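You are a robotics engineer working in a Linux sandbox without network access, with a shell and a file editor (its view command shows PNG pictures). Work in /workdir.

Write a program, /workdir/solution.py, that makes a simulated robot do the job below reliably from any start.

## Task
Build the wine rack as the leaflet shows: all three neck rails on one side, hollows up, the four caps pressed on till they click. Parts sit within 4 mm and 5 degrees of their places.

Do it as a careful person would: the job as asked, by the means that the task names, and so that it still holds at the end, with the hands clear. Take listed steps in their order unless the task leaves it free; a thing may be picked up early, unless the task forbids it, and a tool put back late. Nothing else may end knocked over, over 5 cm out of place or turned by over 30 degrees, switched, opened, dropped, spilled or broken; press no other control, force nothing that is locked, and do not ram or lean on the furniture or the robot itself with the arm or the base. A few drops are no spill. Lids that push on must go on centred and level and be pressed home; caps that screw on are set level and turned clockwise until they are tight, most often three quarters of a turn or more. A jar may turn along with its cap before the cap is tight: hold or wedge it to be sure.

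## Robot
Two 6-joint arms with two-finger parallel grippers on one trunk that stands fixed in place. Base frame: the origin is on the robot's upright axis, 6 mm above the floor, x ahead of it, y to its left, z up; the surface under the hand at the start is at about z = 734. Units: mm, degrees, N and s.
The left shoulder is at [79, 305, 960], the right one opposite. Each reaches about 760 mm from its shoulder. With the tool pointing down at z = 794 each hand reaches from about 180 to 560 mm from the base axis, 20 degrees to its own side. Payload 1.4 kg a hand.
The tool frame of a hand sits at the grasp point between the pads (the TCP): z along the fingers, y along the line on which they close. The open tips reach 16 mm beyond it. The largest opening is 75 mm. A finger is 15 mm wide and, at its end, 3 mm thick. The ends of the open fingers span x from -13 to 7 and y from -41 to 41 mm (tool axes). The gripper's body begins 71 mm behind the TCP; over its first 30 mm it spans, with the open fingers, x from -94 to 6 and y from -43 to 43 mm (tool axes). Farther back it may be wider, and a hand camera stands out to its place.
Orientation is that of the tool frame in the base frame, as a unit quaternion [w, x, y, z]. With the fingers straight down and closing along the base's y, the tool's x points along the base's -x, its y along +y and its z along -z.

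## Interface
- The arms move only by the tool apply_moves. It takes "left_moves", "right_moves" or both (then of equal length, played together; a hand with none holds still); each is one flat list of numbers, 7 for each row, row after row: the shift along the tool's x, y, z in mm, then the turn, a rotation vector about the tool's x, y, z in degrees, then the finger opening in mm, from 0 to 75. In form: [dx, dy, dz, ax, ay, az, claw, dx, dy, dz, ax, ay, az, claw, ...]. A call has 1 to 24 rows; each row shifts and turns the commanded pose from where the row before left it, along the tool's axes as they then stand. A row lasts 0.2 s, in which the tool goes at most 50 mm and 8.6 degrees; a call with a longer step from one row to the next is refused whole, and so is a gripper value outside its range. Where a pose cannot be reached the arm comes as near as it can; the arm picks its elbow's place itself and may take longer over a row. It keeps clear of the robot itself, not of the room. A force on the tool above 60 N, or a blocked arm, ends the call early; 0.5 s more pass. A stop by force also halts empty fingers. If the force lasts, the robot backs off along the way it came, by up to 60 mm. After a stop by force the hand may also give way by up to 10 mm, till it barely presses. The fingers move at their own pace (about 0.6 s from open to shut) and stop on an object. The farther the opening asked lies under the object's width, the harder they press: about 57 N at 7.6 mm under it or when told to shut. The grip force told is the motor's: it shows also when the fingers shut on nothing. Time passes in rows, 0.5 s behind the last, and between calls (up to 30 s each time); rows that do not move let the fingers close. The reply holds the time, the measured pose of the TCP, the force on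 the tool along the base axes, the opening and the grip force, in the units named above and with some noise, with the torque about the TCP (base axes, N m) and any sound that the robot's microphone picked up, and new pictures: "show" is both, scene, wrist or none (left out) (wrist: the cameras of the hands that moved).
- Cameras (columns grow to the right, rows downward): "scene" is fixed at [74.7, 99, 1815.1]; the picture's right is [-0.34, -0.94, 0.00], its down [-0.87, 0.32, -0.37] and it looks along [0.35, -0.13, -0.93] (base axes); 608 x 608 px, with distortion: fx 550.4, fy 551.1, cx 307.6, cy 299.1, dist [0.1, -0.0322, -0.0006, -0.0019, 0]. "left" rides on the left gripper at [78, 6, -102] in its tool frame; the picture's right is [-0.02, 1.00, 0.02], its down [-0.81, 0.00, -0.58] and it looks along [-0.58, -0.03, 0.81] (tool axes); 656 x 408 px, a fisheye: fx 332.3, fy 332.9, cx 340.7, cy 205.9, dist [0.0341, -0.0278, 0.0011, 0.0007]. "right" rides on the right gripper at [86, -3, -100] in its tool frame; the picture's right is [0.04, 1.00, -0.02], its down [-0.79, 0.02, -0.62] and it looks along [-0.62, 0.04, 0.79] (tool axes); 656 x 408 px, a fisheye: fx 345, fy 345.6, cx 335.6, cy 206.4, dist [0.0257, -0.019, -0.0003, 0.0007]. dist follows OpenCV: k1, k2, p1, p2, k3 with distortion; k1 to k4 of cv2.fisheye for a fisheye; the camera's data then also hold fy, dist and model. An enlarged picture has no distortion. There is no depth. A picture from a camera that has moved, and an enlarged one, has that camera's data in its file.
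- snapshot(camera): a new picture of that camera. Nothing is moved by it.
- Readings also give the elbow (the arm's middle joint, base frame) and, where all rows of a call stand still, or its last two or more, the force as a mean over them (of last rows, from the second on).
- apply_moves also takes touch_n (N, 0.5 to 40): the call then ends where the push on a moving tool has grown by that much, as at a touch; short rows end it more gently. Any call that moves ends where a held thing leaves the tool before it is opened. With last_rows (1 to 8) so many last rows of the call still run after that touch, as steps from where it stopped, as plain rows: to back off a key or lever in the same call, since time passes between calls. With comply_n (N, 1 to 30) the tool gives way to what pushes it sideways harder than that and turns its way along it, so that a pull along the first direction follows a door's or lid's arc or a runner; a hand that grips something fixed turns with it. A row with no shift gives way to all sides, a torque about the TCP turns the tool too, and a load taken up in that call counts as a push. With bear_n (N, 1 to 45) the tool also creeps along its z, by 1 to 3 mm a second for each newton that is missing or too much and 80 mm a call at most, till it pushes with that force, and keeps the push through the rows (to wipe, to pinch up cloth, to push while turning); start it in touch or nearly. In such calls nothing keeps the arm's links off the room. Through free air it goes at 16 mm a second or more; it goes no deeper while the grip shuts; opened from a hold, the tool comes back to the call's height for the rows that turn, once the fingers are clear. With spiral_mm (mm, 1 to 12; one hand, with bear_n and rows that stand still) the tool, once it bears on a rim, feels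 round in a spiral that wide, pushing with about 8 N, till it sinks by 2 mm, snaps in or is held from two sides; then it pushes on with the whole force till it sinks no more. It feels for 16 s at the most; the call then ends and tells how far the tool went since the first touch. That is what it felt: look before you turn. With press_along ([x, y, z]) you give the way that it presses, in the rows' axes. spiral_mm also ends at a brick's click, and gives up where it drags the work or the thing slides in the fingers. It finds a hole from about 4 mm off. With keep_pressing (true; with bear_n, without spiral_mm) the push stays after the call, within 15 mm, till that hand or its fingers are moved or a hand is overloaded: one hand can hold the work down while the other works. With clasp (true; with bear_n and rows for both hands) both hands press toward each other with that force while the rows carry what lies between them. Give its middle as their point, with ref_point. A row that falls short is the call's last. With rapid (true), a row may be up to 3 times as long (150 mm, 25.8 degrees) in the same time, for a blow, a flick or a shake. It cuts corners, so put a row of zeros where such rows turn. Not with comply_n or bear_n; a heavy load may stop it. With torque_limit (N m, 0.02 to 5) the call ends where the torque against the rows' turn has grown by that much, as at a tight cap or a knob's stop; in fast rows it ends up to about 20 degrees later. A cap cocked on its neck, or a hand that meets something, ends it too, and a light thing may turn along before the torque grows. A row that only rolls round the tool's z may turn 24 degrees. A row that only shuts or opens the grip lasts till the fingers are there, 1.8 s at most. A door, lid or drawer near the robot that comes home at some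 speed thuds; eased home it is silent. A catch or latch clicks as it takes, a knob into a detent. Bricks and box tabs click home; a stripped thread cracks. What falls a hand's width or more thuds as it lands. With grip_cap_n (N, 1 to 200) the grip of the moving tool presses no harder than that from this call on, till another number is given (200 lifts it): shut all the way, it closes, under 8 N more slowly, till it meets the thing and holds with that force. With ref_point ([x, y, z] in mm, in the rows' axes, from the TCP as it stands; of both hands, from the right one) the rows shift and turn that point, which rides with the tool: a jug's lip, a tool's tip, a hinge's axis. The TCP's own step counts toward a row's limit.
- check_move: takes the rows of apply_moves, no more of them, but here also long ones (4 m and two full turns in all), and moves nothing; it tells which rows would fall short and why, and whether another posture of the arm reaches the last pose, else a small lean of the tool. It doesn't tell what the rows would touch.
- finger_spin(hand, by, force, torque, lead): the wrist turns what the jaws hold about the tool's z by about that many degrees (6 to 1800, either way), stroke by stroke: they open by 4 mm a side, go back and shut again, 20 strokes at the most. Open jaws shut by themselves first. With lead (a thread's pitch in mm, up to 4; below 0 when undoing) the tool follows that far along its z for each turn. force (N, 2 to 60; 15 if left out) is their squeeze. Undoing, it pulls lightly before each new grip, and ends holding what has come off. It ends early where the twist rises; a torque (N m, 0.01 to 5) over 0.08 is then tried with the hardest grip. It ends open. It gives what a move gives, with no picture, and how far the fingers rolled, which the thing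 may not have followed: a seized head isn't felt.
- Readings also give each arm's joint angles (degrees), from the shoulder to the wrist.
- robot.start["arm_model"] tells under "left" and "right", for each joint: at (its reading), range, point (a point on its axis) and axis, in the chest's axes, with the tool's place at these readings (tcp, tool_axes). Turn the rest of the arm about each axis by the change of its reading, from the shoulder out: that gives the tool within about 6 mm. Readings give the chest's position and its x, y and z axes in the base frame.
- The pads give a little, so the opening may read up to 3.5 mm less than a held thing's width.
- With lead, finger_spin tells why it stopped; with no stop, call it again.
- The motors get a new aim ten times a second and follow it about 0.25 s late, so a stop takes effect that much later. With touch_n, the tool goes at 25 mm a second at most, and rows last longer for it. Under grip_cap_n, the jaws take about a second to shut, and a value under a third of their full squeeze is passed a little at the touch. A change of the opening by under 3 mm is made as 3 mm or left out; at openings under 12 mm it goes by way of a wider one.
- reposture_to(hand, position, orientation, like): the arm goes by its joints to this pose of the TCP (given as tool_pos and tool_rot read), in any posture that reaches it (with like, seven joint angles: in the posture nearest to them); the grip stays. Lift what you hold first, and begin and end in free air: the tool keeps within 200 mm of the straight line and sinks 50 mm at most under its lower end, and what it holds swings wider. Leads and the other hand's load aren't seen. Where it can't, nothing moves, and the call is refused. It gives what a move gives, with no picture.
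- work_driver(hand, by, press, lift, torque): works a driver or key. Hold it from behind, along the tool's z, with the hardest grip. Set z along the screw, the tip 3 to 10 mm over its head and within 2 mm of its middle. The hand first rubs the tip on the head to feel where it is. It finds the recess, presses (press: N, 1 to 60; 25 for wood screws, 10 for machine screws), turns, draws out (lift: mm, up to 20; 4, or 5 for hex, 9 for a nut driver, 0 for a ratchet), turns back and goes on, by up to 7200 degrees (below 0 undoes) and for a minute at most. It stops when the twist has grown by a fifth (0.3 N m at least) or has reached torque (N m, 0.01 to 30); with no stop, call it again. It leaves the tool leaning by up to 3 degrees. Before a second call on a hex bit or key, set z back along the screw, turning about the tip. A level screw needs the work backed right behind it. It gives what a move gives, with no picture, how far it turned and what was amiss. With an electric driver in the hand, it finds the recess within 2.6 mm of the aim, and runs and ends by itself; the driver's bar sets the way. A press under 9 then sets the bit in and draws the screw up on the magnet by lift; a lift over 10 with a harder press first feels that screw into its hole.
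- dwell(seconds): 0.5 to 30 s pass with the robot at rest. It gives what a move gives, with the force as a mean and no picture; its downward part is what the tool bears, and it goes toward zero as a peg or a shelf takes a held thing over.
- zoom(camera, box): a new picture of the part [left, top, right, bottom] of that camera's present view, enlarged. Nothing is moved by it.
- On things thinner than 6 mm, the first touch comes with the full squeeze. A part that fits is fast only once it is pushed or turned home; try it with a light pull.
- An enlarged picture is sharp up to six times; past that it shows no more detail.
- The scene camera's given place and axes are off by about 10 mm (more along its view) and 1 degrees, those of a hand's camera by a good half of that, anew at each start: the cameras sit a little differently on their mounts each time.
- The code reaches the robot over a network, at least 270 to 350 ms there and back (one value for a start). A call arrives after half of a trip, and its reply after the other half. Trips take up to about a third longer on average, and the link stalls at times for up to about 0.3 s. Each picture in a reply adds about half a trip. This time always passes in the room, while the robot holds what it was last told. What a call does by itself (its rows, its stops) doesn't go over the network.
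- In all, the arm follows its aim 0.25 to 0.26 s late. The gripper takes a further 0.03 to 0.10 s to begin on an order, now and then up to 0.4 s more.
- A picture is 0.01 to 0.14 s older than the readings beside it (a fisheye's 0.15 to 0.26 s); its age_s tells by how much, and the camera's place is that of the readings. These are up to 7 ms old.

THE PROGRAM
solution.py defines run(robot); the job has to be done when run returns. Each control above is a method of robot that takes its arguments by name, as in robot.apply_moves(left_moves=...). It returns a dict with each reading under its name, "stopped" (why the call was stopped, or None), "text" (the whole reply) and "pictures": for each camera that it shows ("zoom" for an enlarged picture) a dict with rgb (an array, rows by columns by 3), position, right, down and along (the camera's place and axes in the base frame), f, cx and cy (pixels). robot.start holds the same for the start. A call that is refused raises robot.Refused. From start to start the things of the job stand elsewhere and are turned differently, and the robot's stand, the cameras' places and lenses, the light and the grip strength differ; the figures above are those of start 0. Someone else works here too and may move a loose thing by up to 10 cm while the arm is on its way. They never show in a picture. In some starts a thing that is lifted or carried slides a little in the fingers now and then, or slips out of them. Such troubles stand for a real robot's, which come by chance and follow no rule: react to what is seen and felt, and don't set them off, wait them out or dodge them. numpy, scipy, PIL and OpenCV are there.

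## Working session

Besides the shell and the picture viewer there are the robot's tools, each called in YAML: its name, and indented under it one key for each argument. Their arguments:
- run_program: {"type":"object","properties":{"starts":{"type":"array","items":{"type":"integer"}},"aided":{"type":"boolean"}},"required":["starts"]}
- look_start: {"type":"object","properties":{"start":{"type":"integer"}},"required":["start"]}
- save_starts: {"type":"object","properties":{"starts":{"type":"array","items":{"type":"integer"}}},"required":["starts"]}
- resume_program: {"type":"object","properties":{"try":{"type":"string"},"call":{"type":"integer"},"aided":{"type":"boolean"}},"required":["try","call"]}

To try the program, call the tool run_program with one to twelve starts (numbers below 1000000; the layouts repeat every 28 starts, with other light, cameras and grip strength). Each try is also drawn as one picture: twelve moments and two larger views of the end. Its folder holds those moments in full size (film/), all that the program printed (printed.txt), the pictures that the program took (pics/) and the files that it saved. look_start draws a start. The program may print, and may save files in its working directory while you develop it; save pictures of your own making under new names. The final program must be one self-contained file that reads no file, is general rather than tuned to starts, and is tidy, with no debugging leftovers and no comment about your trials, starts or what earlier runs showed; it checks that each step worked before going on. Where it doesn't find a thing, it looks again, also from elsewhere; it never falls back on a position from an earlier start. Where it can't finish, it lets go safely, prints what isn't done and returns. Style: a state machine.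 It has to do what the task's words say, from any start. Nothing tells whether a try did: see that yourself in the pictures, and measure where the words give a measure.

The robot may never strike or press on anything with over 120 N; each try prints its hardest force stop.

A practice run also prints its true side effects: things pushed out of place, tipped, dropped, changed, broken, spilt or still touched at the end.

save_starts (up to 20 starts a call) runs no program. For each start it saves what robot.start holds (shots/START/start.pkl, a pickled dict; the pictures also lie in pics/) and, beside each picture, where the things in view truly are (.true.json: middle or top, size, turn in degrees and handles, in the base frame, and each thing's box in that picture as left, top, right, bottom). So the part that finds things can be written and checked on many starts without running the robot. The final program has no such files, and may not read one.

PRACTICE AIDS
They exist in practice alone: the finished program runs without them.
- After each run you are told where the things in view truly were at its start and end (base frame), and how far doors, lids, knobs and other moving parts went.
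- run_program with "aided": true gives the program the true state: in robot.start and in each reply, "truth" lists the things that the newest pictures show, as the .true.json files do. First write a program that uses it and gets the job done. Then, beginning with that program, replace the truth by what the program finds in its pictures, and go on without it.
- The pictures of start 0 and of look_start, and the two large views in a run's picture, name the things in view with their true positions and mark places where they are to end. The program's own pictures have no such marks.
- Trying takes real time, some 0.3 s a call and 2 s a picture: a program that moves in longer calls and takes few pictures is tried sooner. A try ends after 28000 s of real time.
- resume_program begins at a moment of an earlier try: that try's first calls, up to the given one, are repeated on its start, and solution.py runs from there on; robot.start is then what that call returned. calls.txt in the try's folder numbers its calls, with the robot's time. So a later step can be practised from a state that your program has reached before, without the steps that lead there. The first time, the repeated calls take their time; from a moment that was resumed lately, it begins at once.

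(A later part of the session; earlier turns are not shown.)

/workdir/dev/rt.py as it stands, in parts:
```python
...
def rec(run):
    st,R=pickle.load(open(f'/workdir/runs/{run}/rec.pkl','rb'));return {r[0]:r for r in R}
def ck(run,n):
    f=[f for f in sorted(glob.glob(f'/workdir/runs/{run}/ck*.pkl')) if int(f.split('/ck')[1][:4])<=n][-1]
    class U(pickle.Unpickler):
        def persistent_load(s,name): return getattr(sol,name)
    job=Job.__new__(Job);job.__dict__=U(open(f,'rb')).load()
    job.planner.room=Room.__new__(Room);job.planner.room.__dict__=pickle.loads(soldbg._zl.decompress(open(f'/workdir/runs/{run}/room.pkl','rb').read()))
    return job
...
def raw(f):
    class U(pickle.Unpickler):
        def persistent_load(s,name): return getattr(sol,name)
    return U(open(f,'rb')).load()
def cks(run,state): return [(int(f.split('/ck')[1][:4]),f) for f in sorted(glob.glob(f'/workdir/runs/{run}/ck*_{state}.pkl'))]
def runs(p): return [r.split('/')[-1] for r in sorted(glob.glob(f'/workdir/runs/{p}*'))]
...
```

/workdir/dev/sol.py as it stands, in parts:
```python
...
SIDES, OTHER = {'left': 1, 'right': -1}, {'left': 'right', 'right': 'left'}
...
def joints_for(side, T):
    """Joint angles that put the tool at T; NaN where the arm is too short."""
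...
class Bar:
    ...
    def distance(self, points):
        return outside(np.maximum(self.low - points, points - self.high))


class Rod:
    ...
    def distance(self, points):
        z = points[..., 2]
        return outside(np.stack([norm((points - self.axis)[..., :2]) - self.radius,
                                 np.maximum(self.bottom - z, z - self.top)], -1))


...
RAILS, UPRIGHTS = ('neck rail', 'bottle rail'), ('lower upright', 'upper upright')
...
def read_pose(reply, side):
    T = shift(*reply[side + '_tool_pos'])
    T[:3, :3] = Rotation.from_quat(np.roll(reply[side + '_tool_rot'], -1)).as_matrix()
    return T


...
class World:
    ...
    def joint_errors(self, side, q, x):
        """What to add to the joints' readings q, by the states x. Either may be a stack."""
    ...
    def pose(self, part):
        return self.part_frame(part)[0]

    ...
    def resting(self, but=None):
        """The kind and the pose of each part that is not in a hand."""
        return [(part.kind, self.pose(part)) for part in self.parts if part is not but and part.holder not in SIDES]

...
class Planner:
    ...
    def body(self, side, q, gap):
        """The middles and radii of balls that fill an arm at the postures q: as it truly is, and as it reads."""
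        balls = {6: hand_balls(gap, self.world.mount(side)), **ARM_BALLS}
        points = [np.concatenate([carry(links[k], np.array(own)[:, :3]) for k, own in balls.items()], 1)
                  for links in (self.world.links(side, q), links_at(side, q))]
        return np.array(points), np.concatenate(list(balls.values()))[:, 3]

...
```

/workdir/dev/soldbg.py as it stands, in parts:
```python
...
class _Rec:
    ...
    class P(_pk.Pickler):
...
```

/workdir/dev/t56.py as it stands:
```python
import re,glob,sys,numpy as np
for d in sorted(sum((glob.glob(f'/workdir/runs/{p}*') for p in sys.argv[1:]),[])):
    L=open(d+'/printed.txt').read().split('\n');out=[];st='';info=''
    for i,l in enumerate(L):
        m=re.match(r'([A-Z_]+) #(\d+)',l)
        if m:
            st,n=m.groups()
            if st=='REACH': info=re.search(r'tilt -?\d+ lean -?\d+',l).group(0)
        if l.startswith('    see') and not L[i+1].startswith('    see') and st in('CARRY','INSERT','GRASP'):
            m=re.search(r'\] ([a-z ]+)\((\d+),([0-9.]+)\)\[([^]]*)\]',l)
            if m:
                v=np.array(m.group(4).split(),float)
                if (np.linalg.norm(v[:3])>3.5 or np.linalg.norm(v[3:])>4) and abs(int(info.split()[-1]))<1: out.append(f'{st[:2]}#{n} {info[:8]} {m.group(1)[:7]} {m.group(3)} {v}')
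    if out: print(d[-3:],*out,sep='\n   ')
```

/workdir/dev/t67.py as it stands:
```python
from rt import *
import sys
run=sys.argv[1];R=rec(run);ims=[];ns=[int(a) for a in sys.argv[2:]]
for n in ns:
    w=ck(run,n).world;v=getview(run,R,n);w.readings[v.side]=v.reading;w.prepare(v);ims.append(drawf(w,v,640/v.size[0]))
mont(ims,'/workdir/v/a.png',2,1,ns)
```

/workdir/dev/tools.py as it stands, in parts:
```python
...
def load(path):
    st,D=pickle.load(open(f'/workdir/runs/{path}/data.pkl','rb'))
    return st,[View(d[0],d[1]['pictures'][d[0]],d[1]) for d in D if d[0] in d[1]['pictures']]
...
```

View /workdir/v/a.png

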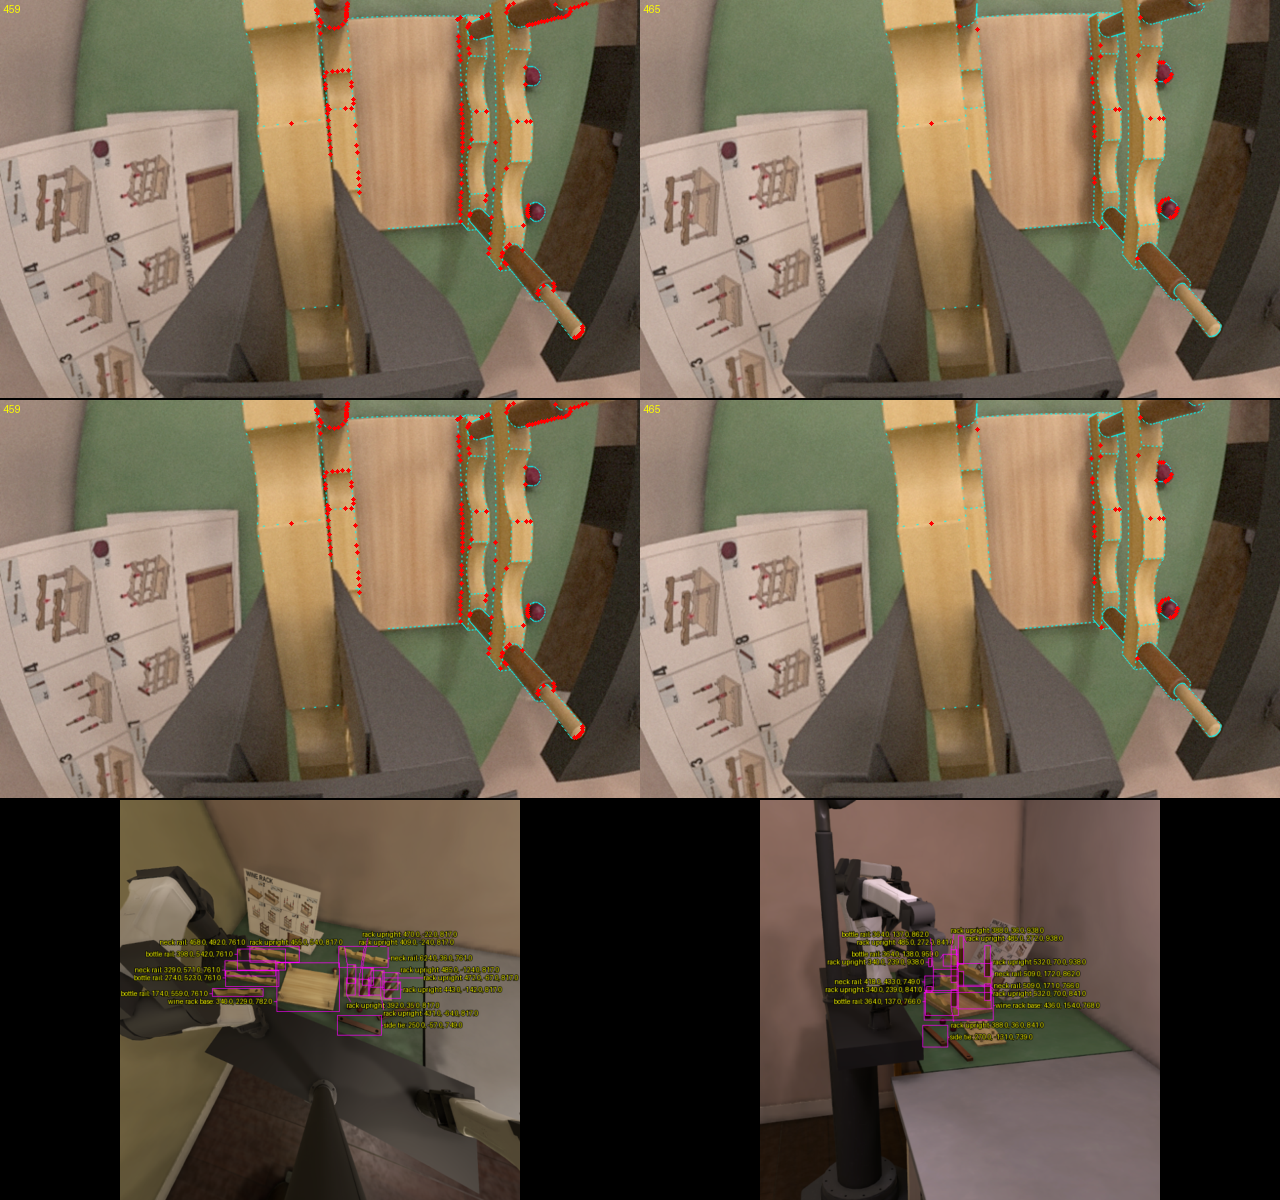

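```bash
cd /workdir/dev
cat > t68.py <<'E'
from rt import *
run='037_start216';R=rec(run)
for n in range(454,470):
    r=R[n][3]
    if 'left_moves' in R[n][2]: print(n,np.array(r['left_joint angles']),joints_for('left',read_pose(r,'left')).round(1),r['left_force'],r['left_wrist_torque'])
for n in (456,460,466):
    j=raw([f for k,f in cks(run,'recover') if k==n][0]);print(n,'cmd',joints_for('left',j['arms'].command['left']).round(1))
j=ck(run,456);w=j.world;P=j.planner;q=joints_for('left',w.readings['left'])[None]
(pts,rd),rad=P.body('left',q,20);d=w.distance(pts,w.resting())[0]-rad;i=np.argsort(d)[:4];print(d[i],pts[0][i],rad[i])
j=ck('037_start215',97);w=j.world
print([(p.kind,w.pose(p)[:2,3].round()) for p in w.parts if p.kind not in UPRIGHTS]);print(j.planner.slide and [(p.kind,p in w.parts) for p in j.planner.slide.blockers])
E
python t68.py | sed 's/array//g'; python t67.py 037_start215 91 97
```

```text
454 [-37.8  25.2   0.   89.   54.1  86.2  72.9] [ 37.9  25.2  88.9  54.2   3.8 -72.8] [-3.7, -2.8, -0.1] [-0.02, -0.01, -0.08]
455 [-20.3  26.    0.   57.6  73.9  87.9 101.3] [  20.3   26.1   57.4   74.     2.1 -101.3] [-6.9, -2.3, -6.2] [0.0, -0.06, -0.03]
456 [  7.3  34.8   0.   48.8  81.7  75.7 109.5] [  -7.3   34.7   49.    81.5   14.2 -109.5] [-4.8, 0.3, -6.0] [-0.06, -0.48, -0.01]
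457 [  7.6  35.2   0.   47.6  81.3  76.2 110.1] [  -7.6   35.2   47.7   81.3   13.8 -110.1] [6.5, -0.7, 1.1] [-0.05, -0.19, 0.0]
459 [  7.6  35.2   0.   47.6  81.3  76.2 110.1] [  -7.6   35.2   47.7   81.2   13.8 -110.1] [4.0, -0.6, 0.2] [-0.04, -0.19, 0.02]
460 [  7.   34.5   0.   49.5  81.7  75.6 109.5] [  -7.    34.6   49.4   81.8   14.4 -109.4] [-0.5, -1.2, -2.9] [-0.01, -0.43, 0.02]
461 [  7.2  34.8   0.   48.6  81.3  75.9 109.9] [  -7.2   34.8   48.5   81.4   14.1 -109.9] [3.7, -0.8, 0.0] [-0.04, -0.14, 0.05]
463 [  7.2  34.8   0.   48.6  81.3  75.9 109.9] [  -7.2   34.8   48.5   81.4   14.1 -109.9] [2.8, -1.0, 1.9] [0.0, -0.19, 0.03]
464 [  7.1  34.6   0.   49.5  81.7  75.6 109.6] [  -7.1   34.6   49.5   81.8   14.4 -109.6] [3.4, -0.6, 0.1] [-0.03, -0.43, 0.01]
465 [  7.1  34.6   0.   49.5  81.7  75.6 109.6] [  -7.1   34.6   49.5   81.8   14.4 -109.6] [3.0, -0.7, 0.1] [-0.04, -0.4, 0.04]
466 [  6.3  33.    0.   53.4  82.   74.5 108.8] [  -6.3   33.    53.4   82.    15.4 -108.8] [4.2, -1.5, -1.2] [-0.03, -0.49, 0.03]
467 [  6.6  33.4   0.   52.1  81.6  74.7 109.3] [  -6.6   33.4   52.1   81.6   15.3 -109.3] [-8.1, 1.3, -6.2] [-0.01, -0.26, -0.04]
469 [  6.6  33.4   0.   52.1  81.5  74.7 109.3] [  -6.6   33.4   52.    81.6   15.3 -109.3] [-5.5, 0.2, -4.3] [-0.03, -0.26, -0.03]
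456 cmd [  -6.9   34.9   49.6   84.2   15.1 -108.9]
460 cmd [  -6.7   34.3   50.6   83.8   15.  -108.9]
466 cmd [  -5.9   32.8   54.5   84.6   15.9 -108. ]
[30. 32. 34. 38.] [[ 250.54  277.16 1160.36]
 [ 291.15  272.29 1204.82]
 [ 481.18  249.51 1258.68]
 [ 148.39  289.4  1040.45]] [50. 48. 46. 42.]
[('base', ([340., 228.])), ('bottle rail', ([174., 558.])), ('bottle rail', ([274., 522.])), ('neck rail', ([560., 108.])), ('bottle rail', ([398., 541.])), ('neck rail', ([458., 491.])), ('neck rail', ([329., 570.])), ('side tie', ([ 380., -206.])), ('side tie', ([250., -56.])), ('cap', ([323., -40.])), ('cap', ([318.,  10.])), ('cap', ([489., 145.])), ('fallen cap', ([446.,  26.]))]
None
```

View /workdir/v/a.png

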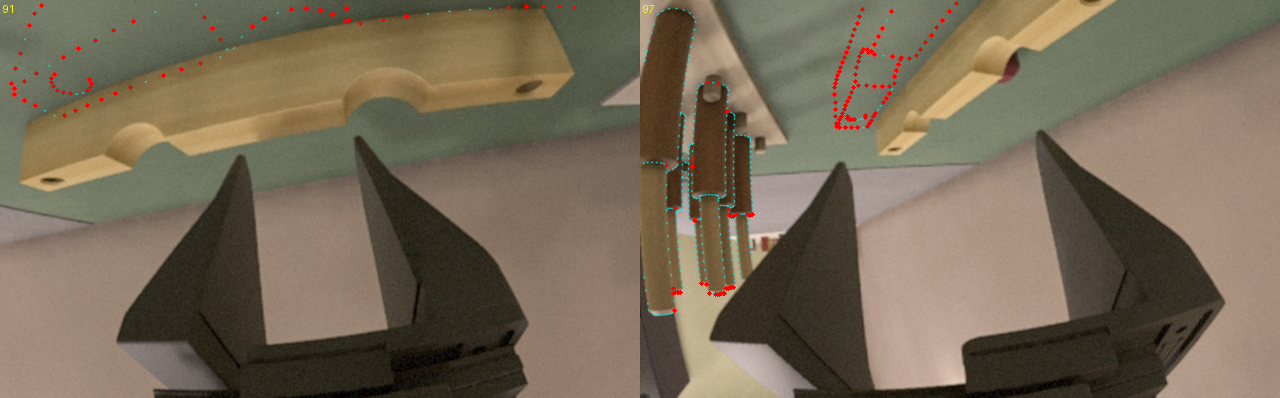

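```bash
cd /workdir; sed -n '1,24p' src/40_world.py; sed -n '/^class World/,/def outline/p' src/40_world.py
```

```text
# ---------------------------------------------------------------- the estimate of the world

TABLE_HEIGHT = 735.
SCALE, TABLE = 0, 1

# What is unknown about each arm, with its spread before any picture is taken.
ARM_UNKNOWNS = {
    'offset': [1.8, 1.2, 2, 3.5, 3, 2.7],       # of each joint's reading
    'sag': [.1, .3, .6, .8],                    # of joints 2 to 5, degrees for each N m
    'play': [.11],                              # of joint 1, which no weight holds to one side
    'trim': [20, 12, 10, .5, .8, 1.3],          # a rigid motion that makes up for these at the fingertips
    'limit': [1.],                              # of what the trim may ask of a joint, round TRIM_LIMIT
    'tool': [.7, .7, 1, .3, .3, 0],
    'mount': [5, 5, 8, .6, .6, .6],             # of the camera
    'drift': [.4, .4, .4, .08, .08, .08],       # whatever else changes with the posture
}
TRIM_LIMIT = 8.5
FADING = {'play': 40, 'drift': 200}             # mm of travel after which these are new
ON_TABLE = np.array([1, 1, 0, 0, 0, .5])    # how a thing can shift on the table
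IN_FINGERS = np.array([.5, .02, 2, .05, .8, .05])   # and how between the pads, mostly downward


@dataclass(eq=False)
class Part:
class World:
    """Kalman filter over the kit's scale, the table's height, the arms' errors and the parts' poses."""

    def __init__(self, readings):
        self.x, self.cov = np.zeros(0), np.zeros((0, 0))
        self.extend([.05, 12])
        self.arm = {side: {name: self.extend(spread) for name, spread in ARM_UNKNOWNS.items()} for side in SIDES}
        self.readings, self.mounts, self.table_redness, self.parts = dict(readings), {}, {}, []
        self.random = np.random.default_rng(0)
        for side, x, z in itertools.product(SIDES, (300, 450), (790, 950)):     # straight ahead, the tips read true
            tool, J = self.hand_frame(side, tool_pose(x, FOOT[side][1], z))
            self.correct((inv(adjoint(tool)) @ J)[:3], np.zeros(3), 2.5)

    def extend(self, spread):
        n = len(self.x)
        self.x, self.cov = np.r_[self.x, np.zeros(len(spread))], np.pad(self.cov, (0, len(spread)))
        self.cov[n:, n:] = np.diag(np.square(spread))
        return slice(n, len(self.x))

    def correct(self, J, errors, noise):
        gain = self.cov @ J.T @ inv(J @ self.cov @ J.T + noise ** 2 * np.eye(len(J)))
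        self.x, self.cov = self.x + gain @ errors, self.cov - gain @ J @ self.cov

    @property
    def scale(self):
        return 1 + self.x[SCALE]

    @property
    def table(self):
        return TABLE_HEIGHT + self.x[TABLE]

    def moved(self, side, reading):
        """Takes a hand's new reading; errors that belong to the old posture fade."""
        step = untwist(inv(self.readings[side]) @ reading)
        self.readings[side] = reading
        for name, travel in FADING.items():
            states, keep = self.arm[side][name], np.exp(-(norm(step[:3]) + 3 * norm(step[3:])) / travel)
            self.x[states] *= keep
            self.cov[states] *= keep
            self.cov[:, states] *= keep
            self.cov[states, states] += np.diag(np.square(ARM_UNKNOWNS[name])) * (1 - keep ** 2)

    def joint_errors(self, side, q, x):
        """What to add to the joints' readings q, by the states x. Either may be a stack."""
        arm, links = self.arm[side], links_at(side, q)
        trim = np.linalg.solve(joint_screws(links), adjoint(shift(*FOOT[side])) @ x[..., arm['trim'], None])[..., 0]
        excess = np.abs(trim).max(-1, keepdims=True) / (TRIM_LIMIT + x[..., arm['limit']])
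        errors = x[..., arm['offset']] + trim / np.maximum(excess, 1)
        errors[..., :1] += x[..., arm['play']]
        errors[..., 1:5] += x[..., arm['sag']] * weight_torques(links)
        return errors

    def tool_error(self, side):
        return twist(self.x[self.arm[side]['tool']] + self.x[self.arm[side]['drift']])

    def links(self, side, q):
        """Where the joints and the tool truly are when the joints read q."""
        links = links_at(side, q + self.joint_errors(side, q, self.x))
        return links[:6] + [links[6] @ self.tool_error(side)]

    def joints(self, side, poses):
        """What the joints read when the tool is truly at these poses."""
        q = joints_for(side, poses @ inv(self.tool_error(side)))
        near = joint_room(q) > -20
        true = q[near]
        for _ in range(4):
            q[near] = true - self.joint_errors(side, q[near], self.x)
        return q

    def hand_frame(self, side, reading):
        """The true pose of a tool that reads so, and its screw for each state."""
        arm, q = self.arm[side], joints_for(side, reading)
        links, errors = self.links(side, q), self.joint_errors(side, q, self.x + np.eye(len(self.x)) / 1000)
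        J = joint_screws(links) @ (errors - errors[SCALE]).T * 1000
        J[:, arm['tool']] = J[:, arm['drift']] = adjoint(links[6])
        return links[6], J

    def hand(self, side):
        return self.hand_frame(side, self.readings[side])[0]

    def mount(self, side):
        return self.mounts[side] @ twist(self.x[self.arm[side]['mount']])

    def part_frame(self, part):
        """The pose of a part, and its screw for each state."""
        anchor = part.anchor
        if part.holder == 'table':
            T, J = shift(z=self.table), np.zeros((6, len(self.x)))
            J[2, TABLE] = 1
        elif part.holder in SIDES:
            T, J = self.hand_frame(part.holder, self.readings[part.holder])
        else:
            T, J = self.part_frame(part.holder)
            J[:3, SCALE] += T[:3, :3] @ anchor[:3, 3]
            anchor = scaled(anchor, self.scale)
        T = T @ anchor @ twist(self.x[part.states])
        J[:, part.states] = adjoint(T)
        return T, J

    def pose(self, part):
        return self.part_frame(part)[0]

    def add(self, kind, pose, spread):
        part = Part(kind, self.extend([0] * 6))
        self.parts.append(part)
        self.lay(part, pose, spread)
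        return part

    def lay(self, part, pose, spread):
        self.attach(part, 'table', shift(z=-self.table) @ pose)
        self.loosen(part, spread)

    def attach(self, part, holder, anchor):
        part.holder, part.anchor = holder, anchor
        self.x[part.states] = self.cov[part.states] = self.cov[:, part.states] = 0

    def loosen(self, part, spread, frame=None):
        """The part may have moved by this spread: along the base's axes, or in the given frame."""
        pose = self.pose(part)
        A = inv(adjoint(pose)) @ adjoint(shift(*pose[:3, 3]) if frame is None else frame) * spread
        self.cov[part.states, part.states] += A @ A.T

    def fuse(self, part, twin):
        """Takes two estimates of one part to be the same."""
        for noise in (5, .1):
            (A, by_part), (B, by_twin) = self.part_frame(part), self.part_frame(twin)
            errors = untwist(inv(A) @ B @ turn('z', 180 * (A[:3, 0] @ B[:3, 0] < 0)))
            self.correct(inv(adjoint(A)) @ (by_part - by_twin), errors, noise)

    def grip(self, part):
        """The pose of the tool that holds a part, in the part's frame."""
        return inv(part.anchor @ twist(self.x[part.states]))

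    def resting(self, but=None):
        """The kind and the pose of each part that is not in a hand."""
        return [(part.kind, self.pose(part)) for part in self.parts if part is not but and part.holder not in SIDES]

    def distance(self, points, things, limit=80.):
        """How far the points are from the nearest of these things, up to a limit."""
        flat = points.reshape(-1, 3)
        distance, (x, y, z) = np.full(len(flat), limit), flat.T.copy()
        for kind, pose in things:
            box = carry(pose, SHAPES[kind].box * self.scale)
            low, high = box.min(0) - limit, box.max(0) + limit
            near = np.flatnonzero((x > low[0]) & (x < high[0]) & (y > low[1]) & (y < high[1]) & (z < high[2]))
            local = carry(inv(pose), flat[near]) / self.scale
            for solid in SHAPES[kind].solids:
                distance[near] = np.minimum(distance[near], solid.distance(local) * self.scale)
        return distance.reshape(points.shape[:-1])

    def hidden(self, eye, points):
        hidden = hidden_by([SHELF], eye - SHELF_PLACE, points - SHELF_PLACE)
        for part in self.parts:
            into = inv(self.pose(part))
            hidden |= hidden_by(SHAPES[part.kind].solids, carry(into, eye) / self.scale, carry(into, points) / self.scale)
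        return hidden

    def outline(self, view):
```

```bash
cd /workdir/dev; cat > t69.py <<'E'
from rt import *
run='037_start216';st,_=pickle.load(open(f'/workdir/runs/{run}/rec.pkl','rb'))
am=st['arm_model']['left'];print([j['range'] for j in am['joints']] if 'joints' in am else am)
j=ck(run,456);w=j.world;q=joints_for('left',w.readings['left']);print(q,q+w.joint_errors('left',q,w.x))
# extremes of estimated true joints over runs
for run in runs('037')+runs('033'):
    R=rec(run);w=ck(run,9999).world;o=[]
    for s in SIDES:
        q=joints_for(s,np.array([read_pose(R[n][3],s) for n in R]));t=q+w.joint_errors(s,q,w.x);o.append(t)
    t=np.concatenate(o);print(run,t.min(0).round(),t.max(0).round())
E
python t69.py
```

```text
{'at': [18.94, 17.49, 0.0, 89.14, 72.94, 89.68, 18.81], 'range': [[-148.0, 173.0], [-88.0, 118.0], [0.0, 0.0], [2.0, 175.0], [-88.0, 88.0], [2.0, 178.0], [-118.0, 118.0]], 'point': [[60.0, 300.0, -40.9], [78.9, 293.5, 0.0], [78.9, 293.5, 0.0], [153.9, 267.7, 251.8], [392.2, 186.0, 239.2], [430.1, 173.0, 165.5], [393.0, 185.5, 129.9]], 'axis': [[0.0, 0.0, -1.0], [0.3246, 0.9459, 0.0], [0.0, 0.0, 0.0], [0.3246, 0.9459, 0.0], [0.3246, 0.9459, 0.0], [0.9458, -0.3246, 0.0075], [-0.0053, 0.0077, 1.0]], 'slides': [False, False, False, False, False, False, False], 'tcp': [349.6, 184.6, -1.3], 'tool_axes': [[-1.0, 0.0023, -0.0053], [0.0024, 1.0, -0.0077], [0.0053, -0.0077, -1.0]]}
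[  -7.29   34.7    48.99   81.55   14.25 -109.53] [  -6.84   40.63   40.19   90.6    13.75 -110.95]
037_start210 [ -71.  -18.   44.   -6.  -32. -110.] [ 75.  72. 136.  84.  40. 100.]
037_start212 [-72. -28.  37. -21. -32. -80.] [ 75.  64. 138.  86.  52. 107.]
037_start214 [-72. -19.  43.  -8. -15. -85.] [ 71.  68. 138.  85.  14. 103.]
037_start215 [ -70.  -17.   37.   12.  -16. -109.] [ 39.  69. 133.  83.  27.  82.]
037_start216 [ -67.  -21.   30.  -31.  -14. -112.] [ 62.  78. 150.  91.  34. 100.]
037_start217 [-68. -34.  37.  -2. -20. -79.] [ 74.  70. 136.  85.  34.  79.]
037_start218 [-71. -16.  28. -32. -31. -80.] [ 67.  76. 154.  87.  22.  86.]
037_start219 [ -73.  -21.   35.  -30.  -40. -103.] [ 74.  66. 153.  83.  35.  97.]
037_start220 [ -72.  -18.   33.  -35.  -40. -103.] [ 66.  88. 143.  84.  32.  79.]
037_start221 [-73. -17.  29. -26. -45. -98.] [ 68.  77. 157.  86.  11.  82.]
033_start200 [-71. -17.  30. -16. -35. -99.] [ 69.  82. 145.  90.  32. 105.]
033_start201 [ -73.  -17.   40.  -24.  -39. -103.] [ 72.  77. 142.  83.  36.  81.]
033_start206 [ -79.  -20.   40.  -22.  -25. -105.] [ 65.  72. 160.  83.  40. 105.]
033_start207 [-72. -20.  32. -13. -23. -81.] [ 69.  69. 143.  85.  32.  80.]
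033_start208 [ -72.  -17.   33.  -46.  -35. -104.] [ 66.  80. 156.  84.  25.  95.]
033_start209 [ -73.  -17.   25.  -32.  -35. -106.] [ 65.  77. 136.  88.  29. 101.]
033_start210 [-72. -18.  36.  10. -15. -81.] [ 65.  71. 135.  84.  10.  78.]
033_start211 [-69. -18.  28. -19. -30. -96.] [ 71.  81. 155.  83.  32.  81.]
033_start212 [-72. -25.  33. -18. -32. -80.] [ 75.  65. 138.  83.  36. 116.]
033_start213 [-68. -30.  38.  -5. -23. -91.] [ 70.  73. 149.  86.  35.  97.]
```

```bash
cd /workdir/dev
cat > t70.py <<'E'
# lateral drift + pitch during the lowering of bars, by outcome
import re,glob,numpy as np,sys
ok=[];
for f in sorted(sum([glob.glob(f'/workdir/runs/{p}_*/printed.txt') for p in sys.argv[1:]],[])):
    L=[l for l in open(f).read().split('\n') if l.strip()];kind=None
    for i,l in enumerate(L):
        m=re.match(r'REACH #\d+ done \d+ t\d+ \w+ (.*?) cost \d+ tilt (\S+)',l)
        if m: kind,tilt=m[1],m[2]
        if l.startswith('INSERT'):
            rows=[];j=i+1
            while j<len(L) and L[j].startswith(' '):
                m=re.match(r'  (\d+) [lr](\d+) .*F\[(.*?)\] goal\[(.*?)\]',L[j])
                if m: rows.append([float(m[1]),float(m[2])]+[float(x) for x in (m[3]+' '+m[4]).split()])
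                j+=1
            if j>=len(L) or not rows or kind=='cap': continue
            A=np.array(rows);k=np.flatnonzero(A[:,1]>=5)
            if not len(k): continue
            k=k[k>np.flatnonzero(A[:,1]==2)[0]] if (A[:,1]==2).any() else []
            if not len(k): continue
            D=A[k[0]:,5:]-A[k[0]-1,5:];good=L[j].startswith('RELEASE')
            lat=np.hypot(D[:,0],D[:,1]);rot=np.hypot(D[:,3],D[:,4])
            if good: ok.append((kind[-4:],lat[0],rot[0],lat.max(),rot.max(),A[k[0]:,4].max(),-D[0,2]))
            if not good or lat.max()>5: print(f.split('/')[3],l.split()[1],kind,tilt,'OK' if good else 'MISS','lat',lat.round(1),'rot',rot.round(1),'dz',D[:,2].round(),'F',A[k[0]:,4].round())
for kd in ('rail','ight',' tie'):
    B=np.array([o[1:] for o in ok if o[0]==kd]);print(kd,len(B),'lat0 rot0 latmax rotmax F dz0');print(np.percentile(B,[1,50,90,99,100],axis=0).round(1))
E
python t70.py 028 032 033 037 | cut -c1-220; python t56.py 037 | cut -c1-170 | head -40
```

```text
028_start183 #211 lower upright 35 MISS lat [1.2 1.6] rot [0.1 0.6] dz [-4. -7.] F [ 2. 17.]
028_start183 #223 lower upright 35 MISS lat [0.6] rot [0.1] dz [-3.] F [10.]
028_start183 #237 lower upright 35 MISS lat [1.8] rot [0.3] dz [-5.] F [8.]
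028_start183 #303 lower upright 45 MISS lat [1.8 5.8] rot [0.  1.2] dz [-3. -6.] F [ 5. 12.]
028_start190 #625 side tie 30 MISS lat [3.] rot [1.4] dz [-3.] F [11.]
028_start190 #640 side tie 30 MISS lat [1.5] rot [1.3] dz [-1.] F [11.]
032_start203 #350 lower upright 20 MISS lat [1.3] rot [0.] dz [-4.] F [9.]
032_start203 #367 lower upright 20 MISS lat [0.3 0.4] rot [0.5 0.7] dz [-4. -6.] F [ 5. 16.]
033_start201 #387 bottle rail 5 MISS lat [1.7 1.7] rot [0.1 0.2] dz [-5. -4.] F [13. -2.]
033_start201 #400 bottle rail 5 MISS lat [3.] rot [0.4] dz [-2.] F [23.]
033_start201 #415 bottle rail 5 MISS lat [1.9 3.4] rot [1.2 0.9] dz [-4. -1.] F [13. -2.]
037_start210 #167 bottle rail -15 MISS lat [ 7.5  9.6 11.2 10.8] rot [2.  2.5 2.9 2.8] dz [ -5. -13. -17. -14.] F [ 4. 10. 22.  1.]
037_start219 #234 bottle rail 0 MISS lat [1.3 1.5] rot [0.2 0.4] dz [-2. -2.] F [10.  3.]
037_start219 #246 bottle rail 0 MISS lat [1.6 1.8] rot [0.2 0.2] dz [-3. -2.] F [12.  3.]
rail 205 lat0 rot0 latmax rotmax F dz0
[[ 0.1  0.   0.7  0.1  0.4  5.2]
 [ 0.9  0.2  1.6  0.4  4.   8.5]
 [ 1.7  0.6  2.5  0.8  7.  10. ]
 [ 2.7  1.   3.3  1.3  9.1 11.1]
 [ 3.3  1.4  3.5  1.4  9.6 12.7]]
ight 276 lat0 rot0 latmax rotmax F dz0
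[[ 0.1  0.   0.5  0.1  1.1  5.6]
 [ 0.9  0.2  1.4  0.4  4.5  8.6]
 [ 1.8  0.4  2.5  0.7  7.  10.2]
 [ 2.4  0.7  4.3  1.   8.8 11.8]
 [ 3.4  0.9  4.7  1.3 10.6 11.9]]
 tie 60 lat0 rot0 latmax rotmax F dz0
[[ 0.2  0.   0.4  0.2  2.9  5.9]
 [ 0.8  0.3  1.3  0.4  6.3  8.7]
 [ 1.4  0.5  2.2  0.7  8.2 10.3]
 [ 2.2  0.7  2.9  1.   9.2 11.6]
 [ 2.2  0.9  3.   1.1  9.4 12. ]]
210
   CA#163 tilt -15 bottle  0.52 [ 2.9  0.  -0.9  0.1 -7.9  0.1]
   IN#167 tilt -15 bottle  0.58 [ 2.8 -0.1  3.7 -0.2 -6.5  0.1]
218
   CA#608 tilt 20  bottle  0.96 [ 0.4 -0.  -4.7 -0.1 -0.1 -0. ]
221
   CA#359 tilt 10  neck ra 0.99 [ 0.3 -0.1 -4.   0.1 -0.3 -0.1]
```

```bash
cd /workdir/dev; grep -n "low:" debug_tail.py | cut -c1-330; cat > t71.py <<'E'
import re,glob,sys,collections
for f in sorted(sum([glob.glob(f'/workdir/runs/{p}_*/printed.txt') for p in sys.argv[1:]],[])):
    n=0;C=collections.defaultdict(dict);seen=0
    for l in open(f):
        m=re.match(r'  (\d+) ',l)
        if m: n=int(m[1]);seen=0
        if 'low:' in l and n>38 and not seen:
            seen=1
            for a,b,c in re.findall(r'(\w+)\((\d+),([\d.]+)\)',l.split('low:')[1]):
                if float(c)<.35: C[a][n]=(int(b),float(c))
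    print(f.split('/')[3],'; '.join(f'{a} x{len(d)} '+' '.join(f'#{n}{v}'.replace(' ','') for n,v in list(d.items())[:2]) for a,d in C.items())[:260])
E
python t71.py 033 037
```

```text
39:                    'low:', *(f'{p.kind[0]}{w.parts.index(p)}({l:.0f},{s:.2f})' for p, (l, s) in A.items() if l > 60 and s < .5), f's{w.scale:.4f}')
033_start200 
033_start201 b4 x2 #408(399,0.28) #413(378,0.15)
033_start206 
033_start207 b4 x16 #125(676,0.01) #132(780,0.03); u10 x1 #689(165,0.34)
033_start208 
033_start209 u13 x1 #62(192,0.26); b2 x1 #71(406,0.08); n4 x1 #71(565,0.13); n5 x1 #71(590,0.26); b6 x1 #71(479,0.12); s15 x1 #642(443,0.17)
033_start210 
033_start211 s16 x1 #443(74,0.32)
033_start212 u8 x1 #89(188,0.28); u13 x1 #89(169,0.29); u14 x1 #89(124,0.16); n2 x1 #97(593,0.05); n3 x1 #469(73,0.32); b4 x1 #501(94,0.32)
033_start213 b0 x1 #415(100,0.21); n1 x1 #415(89,0.21); u10 x1 #523(77,0.31)
037_start210 u14 x1 #102(108,0.34); c20 x3 #119(85,0.09) #214(70,0.15); b0 x11 #193(676,0.03) #198(1447,0.29); b1 x10 #193(512,0.11) #231(230,0.23); b3 x28 #193(657,0.18) #204(78,0.09); n4 x46 #193(339,0.05) #198(871,0.3); n5 x2 #193(96,0.25) #317(267,0.34); n6 x23 #193(51
037_start212 b0 x2 #65(740,0.02) #70(467,0.11)
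037_start214 
037_start215 n3 x3 #91(660,0.34) #94(223,0.15); c17 x1 #91(92,0.18)
037_start216 b0 x1 #189(807,0.33); b5 x1 #189(181,0.26); n3 x1 #192(181,0.25); b4 x1 #192(199,0.15)
037_start217 s15 x1 #341(66,0.2); n3 x1 #631(81,0.09)
037_start218 c20 x1 #148(79,0.09); b4 x1 #611(365,0.31)
037_start219 l7 x1 #762(73,0.13)
037_start220 
037_start221 
```

```bash
cd /workdir/dev; python - <<'E'
from rt import *
R=rec('037_start214');print([n for n in R if n>303 and R[n][3]['pictures']])
E
cat ../src/30_view.py | sed -n '/def edge_support/,/def edges_across/p;/def visible_pieces/,/^def hidden/p' | head -60
```

```text
[310, 312, 314, 316, 318, 320, 323, 325, 327, 334, 342, 344, 346, 348, 350, 352, 354, 357, 360, 362]
    def edge_support(self, uv, direction, smeared=False):
        layer = np.round(np.arctan2(direction[..., 1], direction[..., 0]) * 8 / np.pi).astype(int) % 8
        return self.lookup(self.edge_maps[smeared], uv, layer) / 255

    def edges_across(self, uv, direction, reach, keep=5):
def visible_pieces(edges, eyes, focal):
    """Which edge pieces show from each eye (in the shape's frame), and which of them bound it."""
    a, b = (eyes @ edges[:, k].T - (edges[:, 0] * edges[:, k]).sum(1) for k in (2, 3))
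    bounding = a * b < 0
    return bounding | (np.minimum(a, b) * focal > 2.5 * (eyes ** 2).sum(-1)[..., None]), bounding


def hidden_by(solids, eye, points):
```

```bash
cd /workdir/dev; python t67.py 037_start214 310 312 314 316 318 320
```

```text
(no output)
```

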